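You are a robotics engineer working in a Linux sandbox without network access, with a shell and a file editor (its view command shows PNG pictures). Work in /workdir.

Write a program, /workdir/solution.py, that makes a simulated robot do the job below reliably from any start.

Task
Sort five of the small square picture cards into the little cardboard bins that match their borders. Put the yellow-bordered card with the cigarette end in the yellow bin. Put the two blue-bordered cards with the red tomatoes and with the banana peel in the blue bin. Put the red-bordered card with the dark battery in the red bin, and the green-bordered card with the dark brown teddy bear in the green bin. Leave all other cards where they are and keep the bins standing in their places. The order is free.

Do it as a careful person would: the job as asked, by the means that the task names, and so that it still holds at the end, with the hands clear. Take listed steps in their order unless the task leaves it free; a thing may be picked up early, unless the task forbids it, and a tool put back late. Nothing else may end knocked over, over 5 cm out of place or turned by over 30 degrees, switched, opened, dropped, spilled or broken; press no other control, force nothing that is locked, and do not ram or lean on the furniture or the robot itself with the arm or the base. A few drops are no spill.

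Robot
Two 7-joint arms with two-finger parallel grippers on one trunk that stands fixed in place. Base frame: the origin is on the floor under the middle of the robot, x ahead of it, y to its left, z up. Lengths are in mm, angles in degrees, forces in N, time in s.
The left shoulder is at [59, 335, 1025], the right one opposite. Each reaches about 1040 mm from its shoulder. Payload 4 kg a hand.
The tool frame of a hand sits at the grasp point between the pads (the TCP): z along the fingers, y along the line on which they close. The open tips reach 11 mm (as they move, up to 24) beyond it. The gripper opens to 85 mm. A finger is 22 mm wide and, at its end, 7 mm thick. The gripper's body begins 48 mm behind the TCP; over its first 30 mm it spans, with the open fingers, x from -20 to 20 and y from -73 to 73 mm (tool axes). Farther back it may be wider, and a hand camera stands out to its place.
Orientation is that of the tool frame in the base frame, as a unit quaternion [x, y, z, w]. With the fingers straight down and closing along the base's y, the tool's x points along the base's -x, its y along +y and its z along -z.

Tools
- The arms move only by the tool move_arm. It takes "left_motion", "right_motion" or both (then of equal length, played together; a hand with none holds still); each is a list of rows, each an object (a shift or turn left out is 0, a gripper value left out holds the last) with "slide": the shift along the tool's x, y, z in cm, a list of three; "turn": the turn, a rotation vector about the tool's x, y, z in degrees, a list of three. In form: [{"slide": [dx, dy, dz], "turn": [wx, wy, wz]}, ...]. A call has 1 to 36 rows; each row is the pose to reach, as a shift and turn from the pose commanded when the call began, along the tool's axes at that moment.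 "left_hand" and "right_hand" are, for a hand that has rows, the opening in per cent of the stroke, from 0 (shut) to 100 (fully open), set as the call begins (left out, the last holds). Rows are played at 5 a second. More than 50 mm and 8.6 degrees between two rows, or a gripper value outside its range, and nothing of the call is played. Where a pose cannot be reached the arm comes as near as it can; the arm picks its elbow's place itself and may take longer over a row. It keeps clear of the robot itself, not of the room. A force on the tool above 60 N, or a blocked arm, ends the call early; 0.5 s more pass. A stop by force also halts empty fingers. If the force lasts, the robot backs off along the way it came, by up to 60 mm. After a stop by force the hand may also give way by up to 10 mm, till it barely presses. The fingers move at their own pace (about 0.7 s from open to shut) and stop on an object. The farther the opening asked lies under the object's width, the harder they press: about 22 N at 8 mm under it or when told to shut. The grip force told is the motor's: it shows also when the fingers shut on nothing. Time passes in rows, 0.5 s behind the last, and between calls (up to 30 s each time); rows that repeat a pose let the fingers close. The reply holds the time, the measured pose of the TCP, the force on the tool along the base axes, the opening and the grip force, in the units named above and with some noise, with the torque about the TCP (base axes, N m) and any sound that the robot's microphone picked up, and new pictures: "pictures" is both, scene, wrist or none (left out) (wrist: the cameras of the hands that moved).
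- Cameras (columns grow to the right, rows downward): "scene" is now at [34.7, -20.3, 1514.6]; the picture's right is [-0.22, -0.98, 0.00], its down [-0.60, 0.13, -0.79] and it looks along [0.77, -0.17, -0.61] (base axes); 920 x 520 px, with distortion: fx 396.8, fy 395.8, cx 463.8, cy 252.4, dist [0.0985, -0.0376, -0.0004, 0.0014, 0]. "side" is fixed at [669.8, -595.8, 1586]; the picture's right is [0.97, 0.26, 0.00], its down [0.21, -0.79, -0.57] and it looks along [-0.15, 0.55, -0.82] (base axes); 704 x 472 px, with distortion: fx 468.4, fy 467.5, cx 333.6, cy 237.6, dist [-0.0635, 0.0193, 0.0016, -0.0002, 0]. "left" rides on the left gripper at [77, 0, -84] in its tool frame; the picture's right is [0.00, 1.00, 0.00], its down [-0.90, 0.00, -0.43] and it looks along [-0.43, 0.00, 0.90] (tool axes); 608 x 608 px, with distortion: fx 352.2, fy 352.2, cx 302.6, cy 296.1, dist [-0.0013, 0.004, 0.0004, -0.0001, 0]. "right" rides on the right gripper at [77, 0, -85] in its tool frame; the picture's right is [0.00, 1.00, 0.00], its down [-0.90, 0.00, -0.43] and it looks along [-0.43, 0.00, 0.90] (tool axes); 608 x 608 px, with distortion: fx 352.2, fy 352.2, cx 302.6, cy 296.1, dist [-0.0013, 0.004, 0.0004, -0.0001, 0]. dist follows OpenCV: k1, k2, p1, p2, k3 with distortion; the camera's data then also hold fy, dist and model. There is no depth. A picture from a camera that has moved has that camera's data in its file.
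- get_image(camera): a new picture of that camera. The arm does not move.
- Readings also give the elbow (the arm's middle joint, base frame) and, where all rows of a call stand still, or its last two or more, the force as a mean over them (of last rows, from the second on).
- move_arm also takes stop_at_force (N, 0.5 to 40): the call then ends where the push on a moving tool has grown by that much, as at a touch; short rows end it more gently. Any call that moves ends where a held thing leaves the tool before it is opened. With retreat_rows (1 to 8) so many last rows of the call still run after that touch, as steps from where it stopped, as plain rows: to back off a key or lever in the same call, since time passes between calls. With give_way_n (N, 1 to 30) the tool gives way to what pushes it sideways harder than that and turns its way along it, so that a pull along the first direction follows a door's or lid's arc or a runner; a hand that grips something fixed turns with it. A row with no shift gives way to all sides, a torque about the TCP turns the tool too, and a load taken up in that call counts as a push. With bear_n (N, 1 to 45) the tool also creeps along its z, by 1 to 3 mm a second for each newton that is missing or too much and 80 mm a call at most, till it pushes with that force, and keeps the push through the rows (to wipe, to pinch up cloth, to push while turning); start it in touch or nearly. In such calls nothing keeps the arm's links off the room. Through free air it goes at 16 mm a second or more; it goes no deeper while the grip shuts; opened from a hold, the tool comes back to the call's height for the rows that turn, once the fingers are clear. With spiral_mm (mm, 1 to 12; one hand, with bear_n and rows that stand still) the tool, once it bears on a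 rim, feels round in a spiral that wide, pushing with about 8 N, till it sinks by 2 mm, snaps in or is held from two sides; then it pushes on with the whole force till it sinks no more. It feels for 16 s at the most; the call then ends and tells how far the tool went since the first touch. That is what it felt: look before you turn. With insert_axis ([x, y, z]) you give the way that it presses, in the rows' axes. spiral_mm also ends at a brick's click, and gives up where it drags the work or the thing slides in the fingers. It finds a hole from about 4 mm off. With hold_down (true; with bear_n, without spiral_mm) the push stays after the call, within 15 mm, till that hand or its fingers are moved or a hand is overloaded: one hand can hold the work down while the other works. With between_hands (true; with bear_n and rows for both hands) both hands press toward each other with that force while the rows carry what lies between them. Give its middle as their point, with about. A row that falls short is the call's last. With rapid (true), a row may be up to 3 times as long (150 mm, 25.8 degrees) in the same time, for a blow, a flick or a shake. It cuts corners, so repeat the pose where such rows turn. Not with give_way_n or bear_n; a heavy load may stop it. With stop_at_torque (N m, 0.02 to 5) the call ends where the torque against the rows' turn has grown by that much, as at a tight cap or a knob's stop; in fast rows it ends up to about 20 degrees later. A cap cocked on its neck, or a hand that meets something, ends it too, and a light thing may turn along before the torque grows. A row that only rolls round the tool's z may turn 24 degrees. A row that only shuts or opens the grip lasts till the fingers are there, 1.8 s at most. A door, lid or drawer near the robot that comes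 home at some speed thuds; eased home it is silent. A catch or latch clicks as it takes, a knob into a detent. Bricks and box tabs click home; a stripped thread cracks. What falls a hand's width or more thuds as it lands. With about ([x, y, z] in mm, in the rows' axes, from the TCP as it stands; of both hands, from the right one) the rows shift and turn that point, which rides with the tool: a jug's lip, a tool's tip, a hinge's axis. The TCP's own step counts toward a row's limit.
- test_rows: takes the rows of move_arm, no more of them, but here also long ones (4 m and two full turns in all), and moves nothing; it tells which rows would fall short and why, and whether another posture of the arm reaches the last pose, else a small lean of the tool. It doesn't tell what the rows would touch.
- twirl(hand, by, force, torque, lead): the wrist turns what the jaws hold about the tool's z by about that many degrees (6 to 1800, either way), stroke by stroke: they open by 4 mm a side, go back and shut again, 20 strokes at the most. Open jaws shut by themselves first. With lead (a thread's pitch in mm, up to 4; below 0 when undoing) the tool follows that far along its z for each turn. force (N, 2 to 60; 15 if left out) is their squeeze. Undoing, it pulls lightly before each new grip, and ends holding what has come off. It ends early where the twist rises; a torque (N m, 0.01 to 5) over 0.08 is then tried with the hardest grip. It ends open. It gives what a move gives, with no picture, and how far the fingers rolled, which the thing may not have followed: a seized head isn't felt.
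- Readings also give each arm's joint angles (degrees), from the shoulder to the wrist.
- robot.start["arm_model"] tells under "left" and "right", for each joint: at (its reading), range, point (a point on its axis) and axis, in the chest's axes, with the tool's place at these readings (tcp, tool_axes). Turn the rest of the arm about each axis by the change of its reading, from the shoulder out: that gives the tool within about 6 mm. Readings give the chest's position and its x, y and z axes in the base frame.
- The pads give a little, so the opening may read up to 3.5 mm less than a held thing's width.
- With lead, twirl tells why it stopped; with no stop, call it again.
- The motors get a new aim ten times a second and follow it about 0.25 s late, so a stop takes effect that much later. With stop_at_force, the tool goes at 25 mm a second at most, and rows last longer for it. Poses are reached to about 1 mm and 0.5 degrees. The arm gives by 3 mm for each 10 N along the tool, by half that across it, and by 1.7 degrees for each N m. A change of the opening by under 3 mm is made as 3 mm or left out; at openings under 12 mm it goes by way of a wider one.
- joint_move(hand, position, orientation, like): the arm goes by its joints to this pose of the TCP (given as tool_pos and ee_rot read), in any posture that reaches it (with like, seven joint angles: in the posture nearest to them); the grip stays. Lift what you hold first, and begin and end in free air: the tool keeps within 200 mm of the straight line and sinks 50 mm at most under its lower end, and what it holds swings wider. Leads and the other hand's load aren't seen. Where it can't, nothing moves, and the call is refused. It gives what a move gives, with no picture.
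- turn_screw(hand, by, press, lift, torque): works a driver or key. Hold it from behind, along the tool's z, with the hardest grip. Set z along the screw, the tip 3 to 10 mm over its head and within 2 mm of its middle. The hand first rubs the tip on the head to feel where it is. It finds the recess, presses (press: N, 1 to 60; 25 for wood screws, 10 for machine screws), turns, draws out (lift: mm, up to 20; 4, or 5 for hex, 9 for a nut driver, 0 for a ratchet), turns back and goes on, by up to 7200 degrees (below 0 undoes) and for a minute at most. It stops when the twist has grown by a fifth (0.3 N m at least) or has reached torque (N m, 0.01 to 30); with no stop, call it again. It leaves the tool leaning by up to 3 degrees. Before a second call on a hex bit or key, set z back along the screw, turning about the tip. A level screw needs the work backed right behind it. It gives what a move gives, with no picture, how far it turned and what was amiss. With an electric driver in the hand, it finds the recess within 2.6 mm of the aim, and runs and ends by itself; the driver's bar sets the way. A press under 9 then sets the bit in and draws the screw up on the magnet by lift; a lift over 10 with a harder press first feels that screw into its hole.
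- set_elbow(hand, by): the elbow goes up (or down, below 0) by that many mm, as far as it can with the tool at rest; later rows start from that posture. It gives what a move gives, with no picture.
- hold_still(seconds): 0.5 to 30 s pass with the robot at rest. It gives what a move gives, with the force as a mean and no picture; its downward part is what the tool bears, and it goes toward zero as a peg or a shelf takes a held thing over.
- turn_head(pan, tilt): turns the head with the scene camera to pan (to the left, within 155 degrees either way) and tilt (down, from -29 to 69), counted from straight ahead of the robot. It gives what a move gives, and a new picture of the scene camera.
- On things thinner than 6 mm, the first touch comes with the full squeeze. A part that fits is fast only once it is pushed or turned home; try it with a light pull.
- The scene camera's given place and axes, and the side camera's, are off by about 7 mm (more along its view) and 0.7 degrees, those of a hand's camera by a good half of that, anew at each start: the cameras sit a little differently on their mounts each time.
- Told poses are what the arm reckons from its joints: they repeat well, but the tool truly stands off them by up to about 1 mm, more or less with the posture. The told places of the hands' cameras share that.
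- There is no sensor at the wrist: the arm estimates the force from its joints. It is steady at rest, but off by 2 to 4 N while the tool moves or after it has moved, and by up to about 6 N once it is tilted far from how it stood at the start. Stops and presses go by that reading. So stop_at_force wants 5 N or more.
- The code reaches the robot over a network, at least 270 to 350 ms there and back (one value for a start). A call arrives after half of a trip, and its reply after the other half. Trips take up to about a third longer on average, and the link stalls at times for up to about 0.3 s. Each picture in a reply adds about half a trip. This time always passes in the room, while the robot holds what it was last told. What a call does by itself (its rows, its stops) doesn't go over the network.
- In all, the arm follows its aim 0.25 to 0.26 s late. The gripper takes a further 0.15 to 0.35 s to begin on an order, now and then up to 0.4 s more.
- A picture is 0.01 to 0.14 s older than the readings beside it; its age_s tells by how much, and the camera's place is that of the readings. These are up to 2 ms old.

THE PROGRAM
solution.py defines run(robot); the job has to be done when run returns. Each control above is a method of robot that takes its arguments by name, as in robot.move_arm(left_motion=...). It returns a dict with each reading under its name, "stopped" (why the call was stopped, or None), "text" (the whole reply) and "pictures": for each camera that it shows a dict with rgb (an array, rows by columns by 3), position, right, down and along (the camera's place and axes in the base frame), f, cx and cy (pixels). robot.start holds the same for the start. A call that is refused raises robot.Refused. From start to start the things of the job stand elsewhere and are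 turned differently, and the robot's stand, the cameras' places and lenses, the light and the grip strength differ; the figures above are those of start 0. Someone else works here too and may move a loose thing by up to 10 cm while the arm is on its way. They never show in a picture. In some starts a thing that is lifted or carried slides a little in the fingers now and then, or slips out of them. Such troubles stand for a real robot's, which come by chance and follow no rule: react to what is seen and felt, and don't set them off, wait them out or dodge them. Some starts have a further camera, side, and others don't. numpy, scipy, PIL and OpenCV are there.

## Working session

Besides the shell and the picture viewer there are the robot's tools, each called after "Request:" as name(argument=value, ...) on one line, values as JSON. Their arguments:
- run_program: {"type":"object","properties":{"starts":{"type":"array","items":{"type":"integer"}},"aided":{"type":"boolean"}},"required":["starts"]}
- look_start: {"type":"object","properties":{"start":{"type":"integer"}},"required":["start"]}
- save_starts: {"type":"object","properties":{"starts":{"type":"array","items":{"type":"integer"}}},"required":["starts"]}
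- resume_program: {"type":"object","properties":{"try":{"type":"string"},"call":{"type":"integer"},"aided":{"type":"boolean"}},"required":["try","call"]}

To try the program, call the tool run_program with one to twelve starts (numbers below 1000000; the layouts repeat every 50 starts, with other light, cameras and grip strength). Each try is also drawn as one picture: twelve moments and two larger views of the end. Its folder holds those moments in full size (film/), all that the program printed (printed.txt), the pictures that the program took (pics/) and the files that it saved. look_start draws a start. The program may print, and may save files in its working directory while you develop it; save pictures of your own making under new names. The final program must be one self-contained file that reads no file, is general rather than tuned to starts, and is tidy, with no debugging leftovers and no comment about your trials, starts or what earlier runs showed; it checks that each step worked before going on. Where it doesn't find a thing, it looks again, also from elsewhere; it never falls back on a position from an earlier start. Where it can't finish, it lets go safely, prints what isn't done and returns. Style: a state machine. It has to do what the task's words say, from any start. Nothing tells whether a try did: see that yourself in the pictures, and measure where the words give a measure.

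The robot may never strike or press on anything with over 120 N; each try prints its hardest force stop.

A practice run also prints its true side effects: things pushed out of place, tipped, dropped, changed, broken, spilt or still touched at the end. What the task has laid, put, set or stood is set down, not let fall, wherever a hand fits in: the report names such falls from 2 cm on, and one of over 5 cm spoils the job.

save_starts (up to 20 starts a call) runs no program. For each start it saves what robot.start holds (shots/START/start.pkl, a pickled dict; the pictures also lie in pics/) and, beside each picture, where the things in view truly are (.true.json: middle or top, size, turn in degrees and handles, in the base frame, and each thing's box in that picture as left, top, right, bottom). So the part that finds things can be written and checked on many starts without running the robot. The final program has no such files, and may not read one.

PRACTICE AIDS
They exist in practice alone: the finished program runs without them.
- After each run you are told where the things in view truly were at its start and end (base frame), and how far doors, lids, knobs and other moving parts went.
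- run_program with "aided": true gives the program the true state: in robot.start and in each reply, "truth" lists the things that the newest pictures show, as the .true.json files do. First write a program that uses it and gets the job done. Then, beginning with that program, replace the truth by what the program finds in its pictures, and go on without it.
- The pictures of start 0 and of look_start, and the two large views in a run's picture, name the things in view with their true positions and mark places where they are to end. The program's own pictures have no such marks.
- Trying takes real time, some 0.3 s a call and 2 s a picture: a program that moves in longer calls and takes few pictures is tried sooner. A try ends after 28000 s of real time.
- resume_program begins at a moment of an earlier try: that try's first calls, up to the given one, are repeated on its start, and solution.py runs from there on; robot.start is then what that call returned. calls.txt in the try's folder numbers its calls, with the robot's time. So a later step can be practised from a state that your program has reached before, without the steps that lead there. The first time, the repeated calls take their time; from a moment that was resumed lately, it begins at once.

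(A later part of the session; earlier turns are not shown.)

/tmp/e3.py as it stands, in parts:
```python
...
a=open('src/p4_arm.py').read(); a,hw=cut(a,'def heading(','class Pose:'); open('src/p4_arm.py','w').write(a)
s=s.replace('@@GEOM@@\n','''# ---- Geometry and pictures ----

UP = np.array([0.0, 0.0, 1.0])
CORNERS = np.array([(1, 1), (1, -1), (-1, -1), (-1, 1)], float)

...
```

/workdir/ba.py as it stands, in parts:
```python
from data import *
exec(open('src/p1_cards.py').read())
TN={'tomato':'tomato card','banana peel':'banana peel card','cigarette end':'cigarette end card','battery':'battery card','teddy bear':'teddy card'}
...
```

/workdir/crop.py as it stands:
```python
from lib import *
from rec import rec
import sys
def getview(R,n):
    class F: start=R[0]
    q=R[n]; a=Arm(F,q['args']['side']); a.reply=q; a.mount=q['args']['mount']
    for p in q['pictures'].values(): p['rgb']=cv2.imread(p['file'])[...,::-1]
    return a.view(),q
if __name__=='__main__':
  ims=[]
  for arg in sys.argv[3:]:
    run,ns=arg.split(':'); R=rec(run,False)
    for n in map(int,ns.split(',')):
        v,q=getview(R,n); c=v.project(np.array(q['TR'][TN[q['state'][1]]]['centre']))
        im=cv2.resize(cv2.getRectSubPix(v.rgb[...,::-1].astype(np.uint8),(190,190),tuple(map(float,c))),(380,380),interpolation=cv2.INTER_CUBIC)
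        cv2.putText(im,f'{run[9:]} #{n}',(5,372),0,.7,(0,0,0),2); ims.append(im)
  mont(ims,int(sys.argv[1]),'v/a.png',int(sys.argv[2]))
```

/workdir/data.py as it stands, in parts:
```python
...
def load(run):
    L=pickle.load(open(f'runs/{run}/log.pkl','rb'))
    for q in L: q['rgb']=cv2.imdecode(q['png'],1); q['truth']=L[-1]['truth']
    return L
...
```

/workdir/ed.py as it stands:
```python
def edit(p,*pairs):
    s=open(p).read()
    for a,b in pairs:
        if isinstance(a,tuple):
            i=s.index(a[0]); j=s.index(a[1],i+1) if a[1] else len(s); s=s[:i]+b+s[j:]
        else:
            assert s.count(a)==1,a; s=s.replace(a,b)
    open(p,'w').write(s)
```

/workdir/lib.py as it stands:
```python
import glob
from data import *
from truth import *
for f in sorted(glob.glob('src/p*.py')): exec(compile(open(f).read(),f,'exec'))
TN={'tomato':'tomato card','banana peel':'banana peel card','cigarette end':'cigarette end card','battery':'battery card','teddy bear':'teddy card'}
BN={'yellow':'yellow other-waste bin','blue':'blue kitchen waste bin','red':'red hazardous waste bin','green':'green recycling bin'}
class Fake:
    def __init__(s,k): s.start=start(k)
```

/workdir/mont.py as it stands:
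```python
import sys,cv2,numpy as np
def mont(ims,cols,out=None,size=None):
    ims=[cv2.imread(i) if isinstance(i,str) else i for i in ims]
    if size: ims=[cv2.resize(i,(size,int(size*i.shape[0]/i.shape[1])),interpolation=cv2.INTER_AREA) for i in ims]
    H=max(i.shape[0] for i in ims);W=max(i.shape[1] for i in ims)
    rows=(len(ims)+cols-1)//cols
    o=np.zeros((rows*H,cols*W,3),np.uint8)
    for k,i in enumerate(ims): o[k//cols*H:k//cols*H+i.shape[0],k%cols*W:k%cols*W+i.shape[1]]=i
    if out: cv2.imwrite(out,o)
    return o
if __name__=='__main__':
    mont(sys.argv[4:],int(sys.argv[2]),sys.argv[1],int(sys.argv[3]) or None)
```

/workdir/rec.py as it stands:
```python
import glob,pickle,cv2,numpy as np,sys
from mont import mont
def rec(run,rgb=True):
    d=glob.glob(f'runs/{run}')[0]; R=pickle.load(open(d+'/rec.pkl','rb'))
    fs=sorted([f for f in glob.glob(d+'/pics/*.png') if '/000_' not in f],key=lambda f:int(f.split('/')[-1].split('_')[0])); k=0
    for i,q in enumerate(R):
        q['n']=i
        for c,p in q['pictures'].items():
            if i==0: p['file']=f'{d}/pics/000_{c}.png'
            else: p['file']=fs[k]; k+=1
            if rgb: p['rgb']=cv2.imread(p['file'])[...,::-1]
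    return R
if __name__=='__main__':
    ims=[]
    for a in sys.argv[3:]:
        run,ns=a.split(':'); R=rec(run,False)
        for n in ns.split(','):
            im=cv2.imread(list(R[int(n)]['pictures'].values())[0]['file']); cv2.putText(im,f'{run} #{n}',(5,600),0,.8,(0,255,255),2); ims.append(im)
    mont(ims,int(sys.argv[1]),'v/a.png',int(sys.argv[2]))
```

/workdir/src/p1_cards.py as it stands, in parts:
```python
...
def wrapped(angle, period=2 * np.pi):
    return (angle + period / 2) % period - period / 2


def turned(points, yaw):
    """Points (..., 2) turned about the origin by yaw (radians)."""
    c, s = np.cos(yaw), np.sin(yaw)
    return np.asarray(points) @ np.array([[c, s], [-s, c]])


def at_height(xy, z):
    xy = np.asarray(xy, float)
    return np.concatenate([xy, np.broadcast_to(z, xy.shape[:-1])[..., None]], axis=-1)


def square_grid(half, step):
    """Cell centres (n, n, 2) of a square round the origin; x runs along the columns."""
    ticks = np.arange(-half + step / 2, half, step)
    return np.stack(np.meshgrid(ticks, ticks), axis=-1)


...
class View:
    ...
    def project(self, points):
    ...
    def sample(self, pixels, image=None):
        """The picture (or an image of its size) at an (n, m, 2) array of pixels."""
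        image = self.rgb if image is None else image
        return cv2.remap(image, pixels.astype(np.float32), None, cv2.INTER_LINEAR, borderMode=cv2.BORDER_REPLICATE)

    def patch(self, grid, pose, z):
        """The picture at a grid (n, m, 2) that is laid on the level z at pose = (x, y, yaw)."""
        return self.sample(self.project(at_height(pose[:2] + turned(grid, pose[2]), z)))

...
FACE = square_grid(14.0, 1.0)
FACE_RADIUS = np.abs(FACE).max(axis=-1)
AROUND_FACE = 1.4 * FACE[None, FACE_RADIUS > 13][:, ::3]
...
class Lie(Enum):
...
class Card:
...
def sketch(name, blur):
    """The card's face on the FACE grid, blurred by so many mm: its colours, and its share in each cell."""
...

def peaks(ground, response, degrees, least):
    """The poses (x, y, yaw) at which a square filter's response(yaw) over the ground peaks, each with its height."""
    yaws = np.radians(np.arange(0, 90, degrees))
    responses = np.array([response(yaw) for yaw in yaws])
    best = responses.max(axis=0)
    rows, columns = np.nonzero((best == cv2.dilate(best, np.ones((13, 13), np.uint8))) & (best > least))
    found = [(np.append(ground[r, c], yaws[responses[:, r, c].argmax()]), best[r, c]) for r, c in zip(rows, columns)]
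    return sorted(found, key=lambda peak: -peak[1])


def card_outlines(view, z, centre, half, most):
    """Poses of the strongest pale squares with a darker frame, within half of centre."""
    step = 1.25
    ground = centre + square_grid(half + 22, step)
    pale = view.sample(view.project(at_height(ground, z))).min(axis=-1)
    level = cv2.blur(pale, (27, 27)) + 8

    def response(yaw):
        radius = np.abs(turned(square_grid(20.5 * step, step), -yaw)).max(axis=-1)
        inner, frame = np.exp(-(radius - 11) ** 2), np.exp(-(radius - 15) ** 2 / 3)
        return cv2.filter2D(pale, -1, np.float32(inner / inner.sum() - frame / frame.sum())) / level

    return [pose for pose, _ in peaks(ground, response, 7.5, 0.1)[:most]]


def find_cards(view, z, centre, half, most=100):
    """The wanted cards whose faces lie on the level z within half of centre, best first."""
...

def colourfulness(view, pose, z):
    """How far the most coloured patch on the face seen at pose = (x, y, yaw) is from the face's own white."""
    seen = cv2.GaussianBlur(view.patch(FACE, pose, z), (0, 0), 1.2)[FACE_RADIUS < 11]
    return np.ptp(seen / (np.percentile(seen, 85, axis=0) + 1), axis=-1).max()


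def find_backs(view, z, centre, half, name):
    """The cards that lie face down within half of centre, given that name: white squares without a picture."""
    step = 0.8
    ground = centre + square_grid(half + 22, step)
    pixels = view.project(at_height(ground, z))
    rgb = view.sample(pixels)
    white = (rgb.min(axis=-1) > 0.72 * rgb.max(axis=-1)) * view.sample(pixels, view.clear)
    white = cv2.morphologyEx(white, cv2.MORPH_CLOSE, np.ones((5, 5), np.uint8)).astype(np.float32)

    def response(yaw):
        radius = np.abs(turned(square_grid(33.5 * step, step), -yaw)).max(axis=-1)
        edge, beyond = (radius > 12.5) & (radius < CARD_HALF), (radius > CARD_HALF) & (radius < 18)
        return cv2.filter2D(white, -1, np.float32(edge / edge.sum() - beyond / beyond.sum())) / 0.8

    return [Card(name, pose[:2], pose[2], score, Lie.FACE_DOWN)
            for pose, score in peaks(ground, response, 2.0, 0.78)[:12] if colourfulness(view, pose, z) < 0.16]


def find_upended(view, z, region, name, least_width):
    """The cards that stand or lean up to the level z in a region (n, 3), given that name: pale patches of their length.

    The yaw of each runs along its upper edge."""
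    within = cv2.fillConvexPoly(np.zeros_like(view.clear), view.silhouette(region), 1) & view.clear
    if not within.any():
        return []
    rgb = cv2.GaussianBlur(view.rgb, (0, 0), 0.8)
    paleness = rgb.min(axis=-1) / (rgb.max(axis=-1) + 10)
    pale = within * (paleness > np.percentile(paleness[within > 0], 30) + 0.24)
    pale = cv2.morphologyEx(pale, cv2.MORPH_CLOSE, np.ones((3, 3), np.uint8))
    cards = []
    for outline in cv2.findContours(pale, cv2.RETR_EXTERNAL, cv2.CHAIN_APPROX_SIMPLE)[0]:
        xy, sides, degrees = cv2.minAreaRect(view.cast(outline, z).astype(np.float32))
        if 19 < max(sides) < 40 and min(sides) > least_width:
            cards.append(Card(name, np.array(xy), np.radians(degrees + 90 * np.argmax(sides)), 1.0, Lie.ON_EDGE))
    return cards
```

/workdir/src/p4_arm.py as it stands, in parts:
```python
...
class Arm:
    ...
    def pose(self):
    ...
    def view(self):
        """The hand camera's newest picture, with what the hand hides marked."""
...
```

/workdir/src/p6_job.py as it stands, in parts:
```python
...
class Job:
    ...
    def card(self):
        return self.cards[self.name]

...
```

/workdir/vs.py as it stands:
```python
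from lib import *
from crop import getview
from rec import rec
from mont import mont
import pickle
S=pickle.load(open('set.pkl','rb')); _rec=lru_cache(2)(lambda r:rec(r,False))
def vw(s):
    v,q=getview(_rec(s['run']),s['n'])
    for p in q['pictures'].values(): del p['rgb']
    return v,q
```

View /workdir/v/a.png

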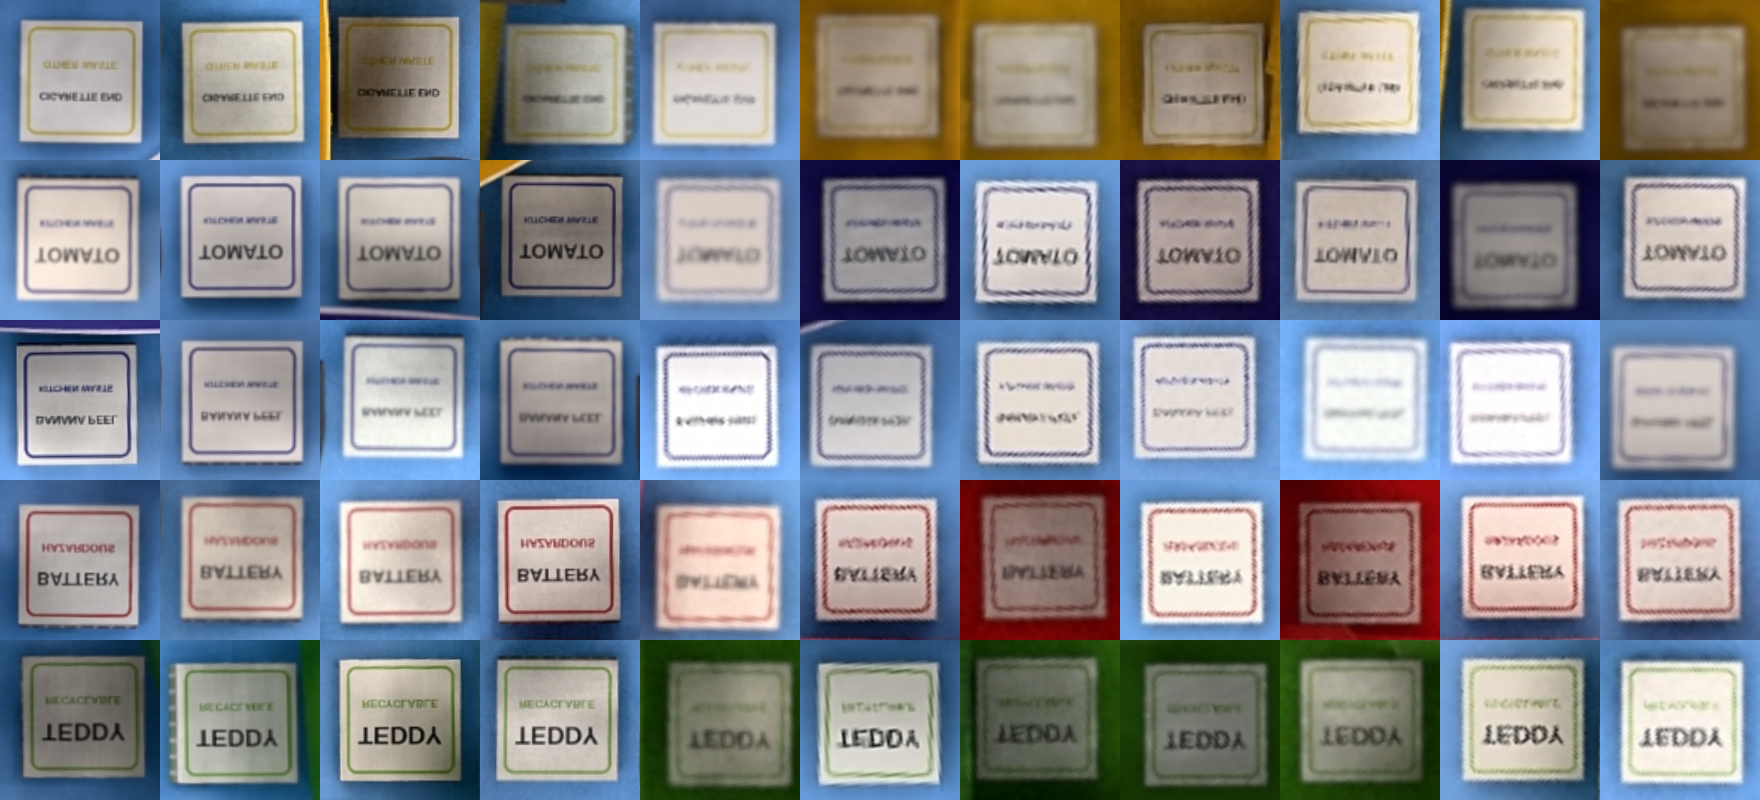

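```bash
cd /workdir && cat > t19.py <<'EOF'
from vs import *
import sys,time
def peaks2(ground, response, yaws, least):
    responses = np.array([response(yaw) for yaw in yaws])
    best = responses.max(axis=0)
    rows, columns = np.nonzero((best == cv2.dilate(best, np.ones((13, 13), np.uint8))) & (best > least))
    found = [(np.append(ground[r, c], yaws[responses[:, r, c].argmax()]), best[r, c]) for r, c in zip(rows, columns)]
    return sorted(found, key=lambda peak: -peak[1])
def fb(view,z,centre,half,name,FW=0.8,P=0.5):
    step=0.7
    ground=centre+square_grid(half+22,step)
    pale=cv2.GaussianBlur(view.sample(view.project(at_height(ground,z))).min(axis=-1),(0,0),0.5)+8
    ink=1-pale/cv2.morphologyEx(pale,cv2.MORPH_CLOSE,cv2.getStructuringElement(cv2.MORPH_ELLIPSE,(9,9)))
    ink=cv2.GaussianBlur(ink**P,(0,0),1.2)
    def response(yaw):
        x,y=np.moveaxis(np.abs(turned(square_grid(30.5*step,step),-yaw)),-1,0)
        radius=np.maximum(x,y); card=np.float32(radius<14.5)
        printed=FW*np.exp(-(radius-12.7)**2/2.5)+np.exp(-(y-3.9)**2/4-np.maximum(x-9,0)**2/2)
        printed=np.float32(card*(printed-printed[card>0].mean()))
        spread=cv2.filter2D(ink*ink,-1,card)-cv2.filter2D(ink,-1,card)**2/card.sum()
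        return cv2.filter2D(ink,-1,printed/np.linalg.norm(printed))/np.sqrt(np.maximum(spread,0.5))
    return [Card(name,p[:2],p[2],s,Lie.FACE_DOWN) for p,s in peaks2(ground,response,np.radians(np.arange(0,180,3)),0.3)]
if __name__=='__main__':
  out=[]; k=int(sys.argv[1])
  L=[s for i,s in enumerate(S) if s['fresh'] and 700<s['c'][2]<820 and np.linalg.norm(s['cam'][:2]-s['c'][:2])<130 and (s['tilt']>170 or i%4==0)]
  for s in L[k*len(L)//2:(k+1)*len(L)//2]:
    v,q=vw(s); z=762.7+50*(s['c'][2]>805); half=10 if s['state']=='ALIGN' else 100
    t=time.process_time(); new=fb(v,z,s['c'][:2],half,''); t=time.process_time()-t; old=find_backs(v,z,s['c'][:2],half,'')
    downs=[np.array(t_['centre'][:2]) for t_ in q['TR'].values() if t_.get('tilt',0)>150]
    hit=[c for c in new if np.linalg.norm(c.xy-s['c'][:2])<5][:1]
    neg=[c for c in new if all(np.linalg.norm(c.xy-d)>6 for d in downs)][:1]
    out.append(dict(s,pos=hit[0].likeness if hit else 0,err=(hit[0].xy-s['c'][:2],np.degrees(wrapped(hit[0].yaw-np.radians(s['yaw']),np.pi/2))) if hit else None,neg=neg[0].likeness if neg else 0,negxy=neg[0].xy if neg else None,old=any(np.linalg.norm(c.xy-s['c'][:2])<5 for c in old),t=t))
  pickle.dump(out,open(f'/tmp/o{k}.pkl','wb'))
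EOF
cat > t20.py <<'EOF'
from vs import *
O=sum([pickle.load(open(f'/tmp/o{k}.pkl','rb')) for k in (0,1)],[]); print(len(O),max(o['t'] for o in O))
P=[o for o in O if o['tilt']>170]
for lab,f in [('align',lambda o:o['state']=='ALIGN'),('table',lambda o:o['state']!='ALIGN' and o['c'][2]<762.5),('bin',lambda o:762.5<o['c'][2]<800),('rim',lambda o:o['c'][2]>800)]:
    Q=[o for o in P if f(o)]; print(lab,len(Q),'old',sum(o['old'] for o in Q),np.sort([o['pos'] for o in Q])[:22].round(2),np.median([o['pos'] for o in Q]).round(2))
    E=[o['err'] for o in Q if o['pos']>.65]; print('   err',np.percentile([np.linalg.norm(e[0]) for e in E],[50,100]).round(1),np.percentile([abs(e[1]) for e in E],[50,100]).round(1))
print('neg',np.sort([o['neg'] for o in O])[-20:].round(2))
ims=[];G=square_grid(24,0.3)
for o in sorted(P,key=lambda o:o['pos'])[:22]: ims.append(vw(o)[0].patch(G,np.append(o['c'][:2],0),o['c'][2]+1.5)[...,::-1].astype(np.uint8))
for o in sorted(O,key=lambda o:-o['neg'])[:11]: ims.append(vw(o)[0].patch(G,np.append(o['negxy'],0),762.7)[...,::-1].astype(np.uint8))
mont(ims,11,'v/a.png',160)
EOF
(OMP_NUM_THREADS=1 python t19.py 0 & OMP_NUM_THREADS=1 python t19.py 1; wait); python t20.py
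```

```text
Still running in the background as job /tmp/bash_jobs.1000/5381652526e5 (pid 6056).
```

View /workdir/v/a.png

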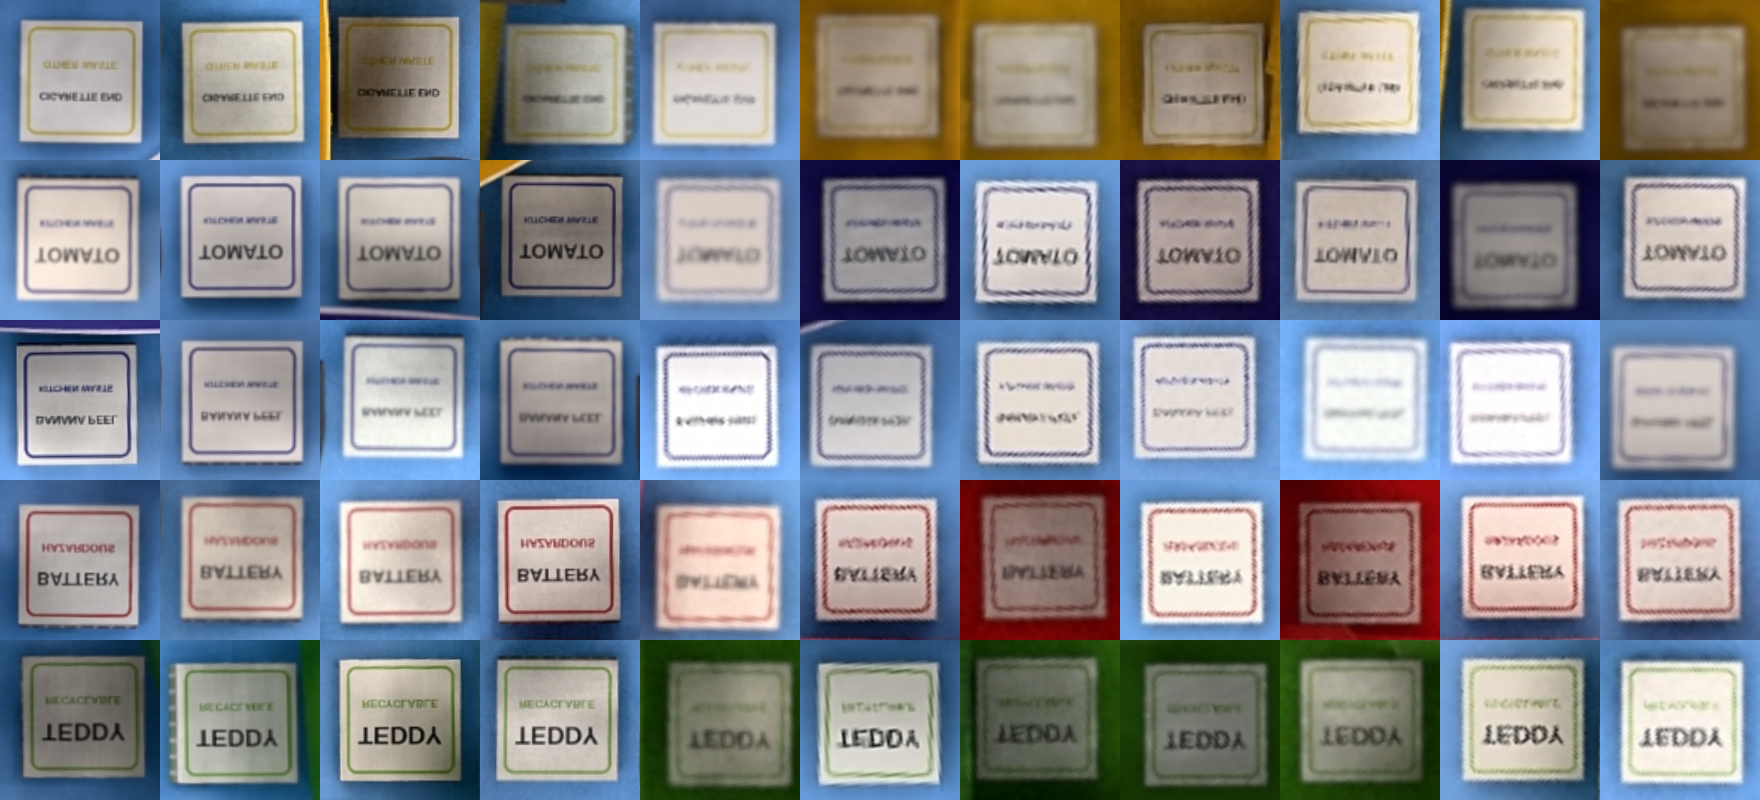

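```bash
cat /tmp/bash_jobs.1000/5381652526e5/std*
```

```text
693 3.1482778639999935
align 79 old 68 [0.   0.   0.39 0.48 0.78 0.79 0.79 0.8  0.8  0.81 0.81 0.81 0.81 0.83
 0.83 0.83 0.83 0.84 0.84 0.84 0.84 0.84] 0.87
   err [0.8 1.8] [1. 2.]
table 202 old 187 [0.   0.   0.63 0.65 0.68 0.69 0.7  0.7  0.71 0.71 0.71 0.72 0.73 0.73
 0.74 0.74 0.74 0.74 0.76 0.76 0.76 0.77] 0.88
   err [1.5 3.5] [1. 2.]
bin 70 old 28 [0.52 0.54 0.58 0.58 0.59 0.61 0.64 0.64 0.66 0.67 0.67 0.67 0.67 0.67
 0.69 0.69 0.71 0.72 0.72 0.73 0.73 0.73] 0.8
   err [1.4 3.2] [1. 2.]
rim 6 old 6 [0.83 0.84 0.84 0.85 0.86 0.89] 0.85
   err [1.5 2.4] [1. 2.]
neg [0.59 0.59 0.59 0.6  0.6  0.6  0.61 0.61 0.61 0.61 0.62 0.62 0.62 0.62
 0.62 0.63 0.65 0.65 0.67 0.7 ]
```

View /workdir/v/a.png

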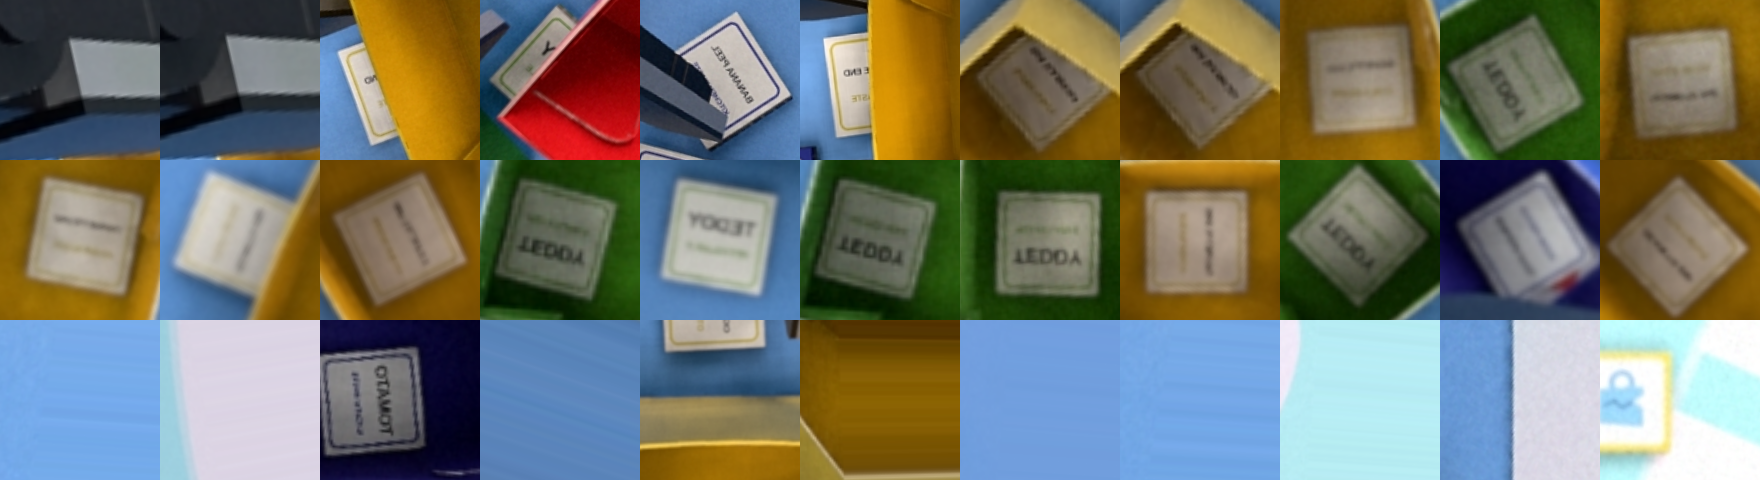

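```bash
cd /workdir && cp -r src src_v3 && python - <<'EOF'
from ed import edit
edit('src/p1_cards.py',
("def peaks(ground, response, degrees, least):","def peaks(ground, response, yaws, least):"),
("    yaws = np.radians(np.arange(0, 90, degrees))\n",""),
("peaks(ground, response, 7.5, 0.1)","peaks(ground, response, np.radians(np.arange(0, 90, 7.5)), 0.1)"),
(("def colourfulness(","def find_upended("),'''def find_backs(view, z, centre, half, name):
    """The cards that lie face down within half of centre, given that name: a thin frame round two lines of print."""
    step = 0.85
    ground = centre + square_grid(half + 22, step)
    pixels = view.project(at_height(ground, z))
    pale = view.sample(pixels, cv2.GaussianBlur(view.rgb, (0, 0), 0.5)).min(axis=-1) + 8
    paper = cv2.morphologyEx(pale, cv2.MORPH_CLOSE, cv2.getStructuringElement(cv2.MORPH_ELLIPSE, (7, 7)))
    ink = cv2.GaussianBlur(np.sqrt(np.maximum(0.98 - pale / paper, 0)) * view.sample(pixels, view.clear), (0, 0), 1.0)

    def response(yaw):
        x, y = np.moveaxis(np.abs(turned(square_grid(24.5 * step, step), -yaw)), -1, 0)
        radius = np.maximum(x, y)
        card = np.float32(radius < 14.5)
        printed = 0.7 * np.exp(-(radius - 12.7) ** 2 / 2.5) + np.exp(-(y - 3.9) ** 2 / 4 - (x - 9).clip(0) ** 2 / 2)
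        printed = np.float32(card * (printed - printed[card > 0].mean()))
        spread = cv2.filter2D(ink * ink, -1, card) - cv2.filter2D(ink, -1, card) ** 2 / card.sum()
        return 1.25 * cv2.filter2D(ink, -1, printed / np.linalg.norm(printed)) / np.sqrt(np.maximum(spread, 10))

    found = peaks(ground, response, np.radians(np.arange(0, 180, 4)), 0.75)
    return [Card(name, pose[:2], pose[2], score, Lie.FACE_DOWN) for pose, score in found]


'''))
s=open('t19.py').read()
s=s.replace("new=fb(v,z,s['c'][:2],half,'')","new=find_backs(v,z,s['c'][:2],half,'')").replace("old=find_backs(v,z,s['c'][:2],half,'')","old=[c for c in new if c.likeness>.75]")
s=s.replace("if __name__","import lib; _p=lib.peaks; lib.peaks=lambda g,r,y,l:_p(g,r,y,.4)\nif __name__")
open('t19.py','w').write(s)
EOF
(OMP_NUM_THREADS=1 python t19.py 0 & OMP_NUM_THREADS=1 python t19.py 1; wait); python t20.py
```

```text
693 1.2462401790000004
align 79 old 75 [0.   0.   0.53 0.63 0.95 0.98 0.99 0.99 0.99 0.99 0.99 1.   1.   1.
 1.01 1.01 1.02 1.02 1.02 1.02 1.02 1.03] 1.06
   err [0.7 2.2] [1. 2.]
table 202 old 199 [0.   0.   0.58 0.79 0.83 0.84 0.87 0.87 0.89 0.9  0.9  0.9  0.9  0.92
 0.93 0.93 0.94 0.94 0.94 0.95 0.95 0.96] 1.08
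   err [1.2 3.8] [1. 3.]
bin 70 old 63 [0.66 0.67 0.68 0.72 0.73 0.73 0.74 0.79 0.8  0.8  0.8  0.81 0.83 0.83
 0.83 0.84 0.84 0.86 0.88 0.92 0.92 0.92] 1.03
   err [1.2 3.1] [1. 2.]
rim 6 old 6 [1.   1.01 1.02 1.07 1.11 1.11] 1.05
   err [1.2 2.7] [0. 2.]
neg [0.73 0.73 0.74 0.74 0.74 0.75 0.75 0.75 0.75 0.76 0.76 0.76 0.76 0.76
 0.76 0.77 0.77 0.77 0.79 0.83]
```

```bash
cd /workdir && cat > t21.py <<'EOF'
from vs import *
import sys,lib
SHADES=np.column_stack([FACE.reshape(-1,2)/14,np.ones(FACE_RADIUS.size)]).astype(np.float32)
old=lib.whitened
def new(view, pose, z, name, blur):
    colours, share = sketch(name, blur)
    seen = view.patch(FACE, pose, z) - (1 - share) * view.patch(AROUND_FACE, pose, z).mean(axis=(0, 1))
    light = (seen * colours).sum(axis=(0, 1)) / (colours * colours).sum(axis=(0, 1))
    seen=seen / np.maximum(light, 1.0)
    w=SHADES.T*(colours*colours).sum(-1).ravel()
    shade=SHADES@np.linalg.solve(w@SHADES,SHADES.T@(seen*colours).sum(-1).ravel())
    return seen/np.clip(shade,0.55,1.45).reshape(28,28,1), colours
k=int(sys.argv[1]); lib.whitened=(old,new)[k]; out=[]
L=[s for i,s in enumerate(S) if s['fresh'] and (s['state']=='ALIGN' or i%3==0)]
for s in L:
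    v,q=vw(s); half,most=(10,3) if s['state']=='ALIGN' else (140,25)
    cs=find_cards(v,762.7,s['c'][:2] if s['state']!='SEARCH' else v.position[:2],half if s['state']!='SEARCH' else 220,most)
    ok=lambda c:TN[c.name] in q['TR'] and np.linalg.norm(c.xy-q['TR'][TN[c.name]]['centre'][:2])<8
    out.append(dict(s,pos=max([c.likeness for c in cs if ok(c) and c.name==s['name']],default=0),neg=max([c.likeness for c in cs if not ok(c)],default=0)))
pickle.dump(out,open(f'/tmp/w{k}.pkl','wb'))
EOF
cat > t22.py <<'EOF'
import pickle,numpy as np
np.set_printoptions(linewidth=200)
for k in (0,1):
    O=pickle.load(open(f'/tmp/w{k}.pkl','rb')); print('----',k,len(O))
    P=[o for o in O if o['tilt']<10 and 760<o['c'][2]<768 and np.linalg.norm(o['cam'][:2]-o['c'][:2])<110 and o['state']!='SEARCH']
    for lab,f in [('align',lambda o:o['state']=='ALIGN'),('table',lambda o:o['state']!='ALIGN' and o['c'][2]<762.5),('bin',lambda o:762.5<o['c'][2])]:
        p=np.sort([o['pos'] for o in P if f(o)]); print(lab,len(p),'zeros',(p==0).sum(),p[p>0][:22].round(2),np.median(p).round(2))
    print('neg',np.sort([o['neg'] for o in O])[-20:].round(2)); print('negalign',np.sort([o['neg'] for o in O if o['state']=='ALIGN'])[-8:].round(2))
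EOF
(OMP_NUM_THREADS=1 python t21.py 0 & OMP_NUM_THREADS=1 python t21.py 1; wait); python t22.py
```

```text
---- 0 1172
align 415 zeros 1 [0.52 0.56 0.57 0.6  0.65 0.66 0.67 0.67 0.7  0.71 0.75 0.77 0.79 0.8  0.8  0.81 0.83 0.83 0.83 0.84 0.84 0.84] 0.94
table 274 zeros 0 [0.72 0.76 0.79 0.82 0.82 0.83 0.84 0.85 0.85 0.86 0.86 0.87 0.87 0.88 0.88 0.88 0.89 0.89 0.91 0.91 0.92 0.92] 0.98
bin 74 zeros 0 [0.78 0.8  0.8  0.81 0.82 0.82 0.82 0.83 0.83 0.84 0.85 0.86 0.86 0.86 0.86 0.87 0.87 0.87 0.87 0.88 0.88 0.88] 0.91
neg [0.71 0.71 0.72 0.72 0.72 0.72 0.73 0.73 0.73 0.73 0.73 0.73 0.73 0.73 0.74 0.74 0.74 0.74 0.75 0.75]
negalign [0.47 0.48 0.5  0.5  0.5  0.52 0.52 0.54]
---- 1 1172
align 415 zeros 1 [0.69 0.78 0.85 0.86 0.9  0.9  0.9  0.9  0.9  0.9  0.91 0.91 0.91 0.91 0.91 0.91 0.91 0.91 0.92 0.92 0.92 0.92] 0.96
table 274 zeros 0 [0.92 0.93 0.93 0.94 0.94 0.94 0.94 0.94 0.94 0.94 0.95 0.95 0.95 0.95 0.95 0.95 0.95 0.95 0.95 0.95 0.95 0.95] 0.98
bin 74 zeros 0 [0.9  0.91 0.91 0.91 0.91 0.92 0.93 0.93 0.93 0.93 0.93 0.94 0.94 0.94 0.94 0.94 0.94 0.94 0.94 0.94 0.94 0.95] 0.96
neg [0.72 0.72 0.73 0.73 0.73 0.73 0.73 0.73 0.73 0.73 0.73 0.73 0.74 0.74 0.74 0.74 0.74 0.74 0.75 0.76]
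negalign [0.49 0.5  0.51 0.51 0.52 0.54 0.54 0.55]
```

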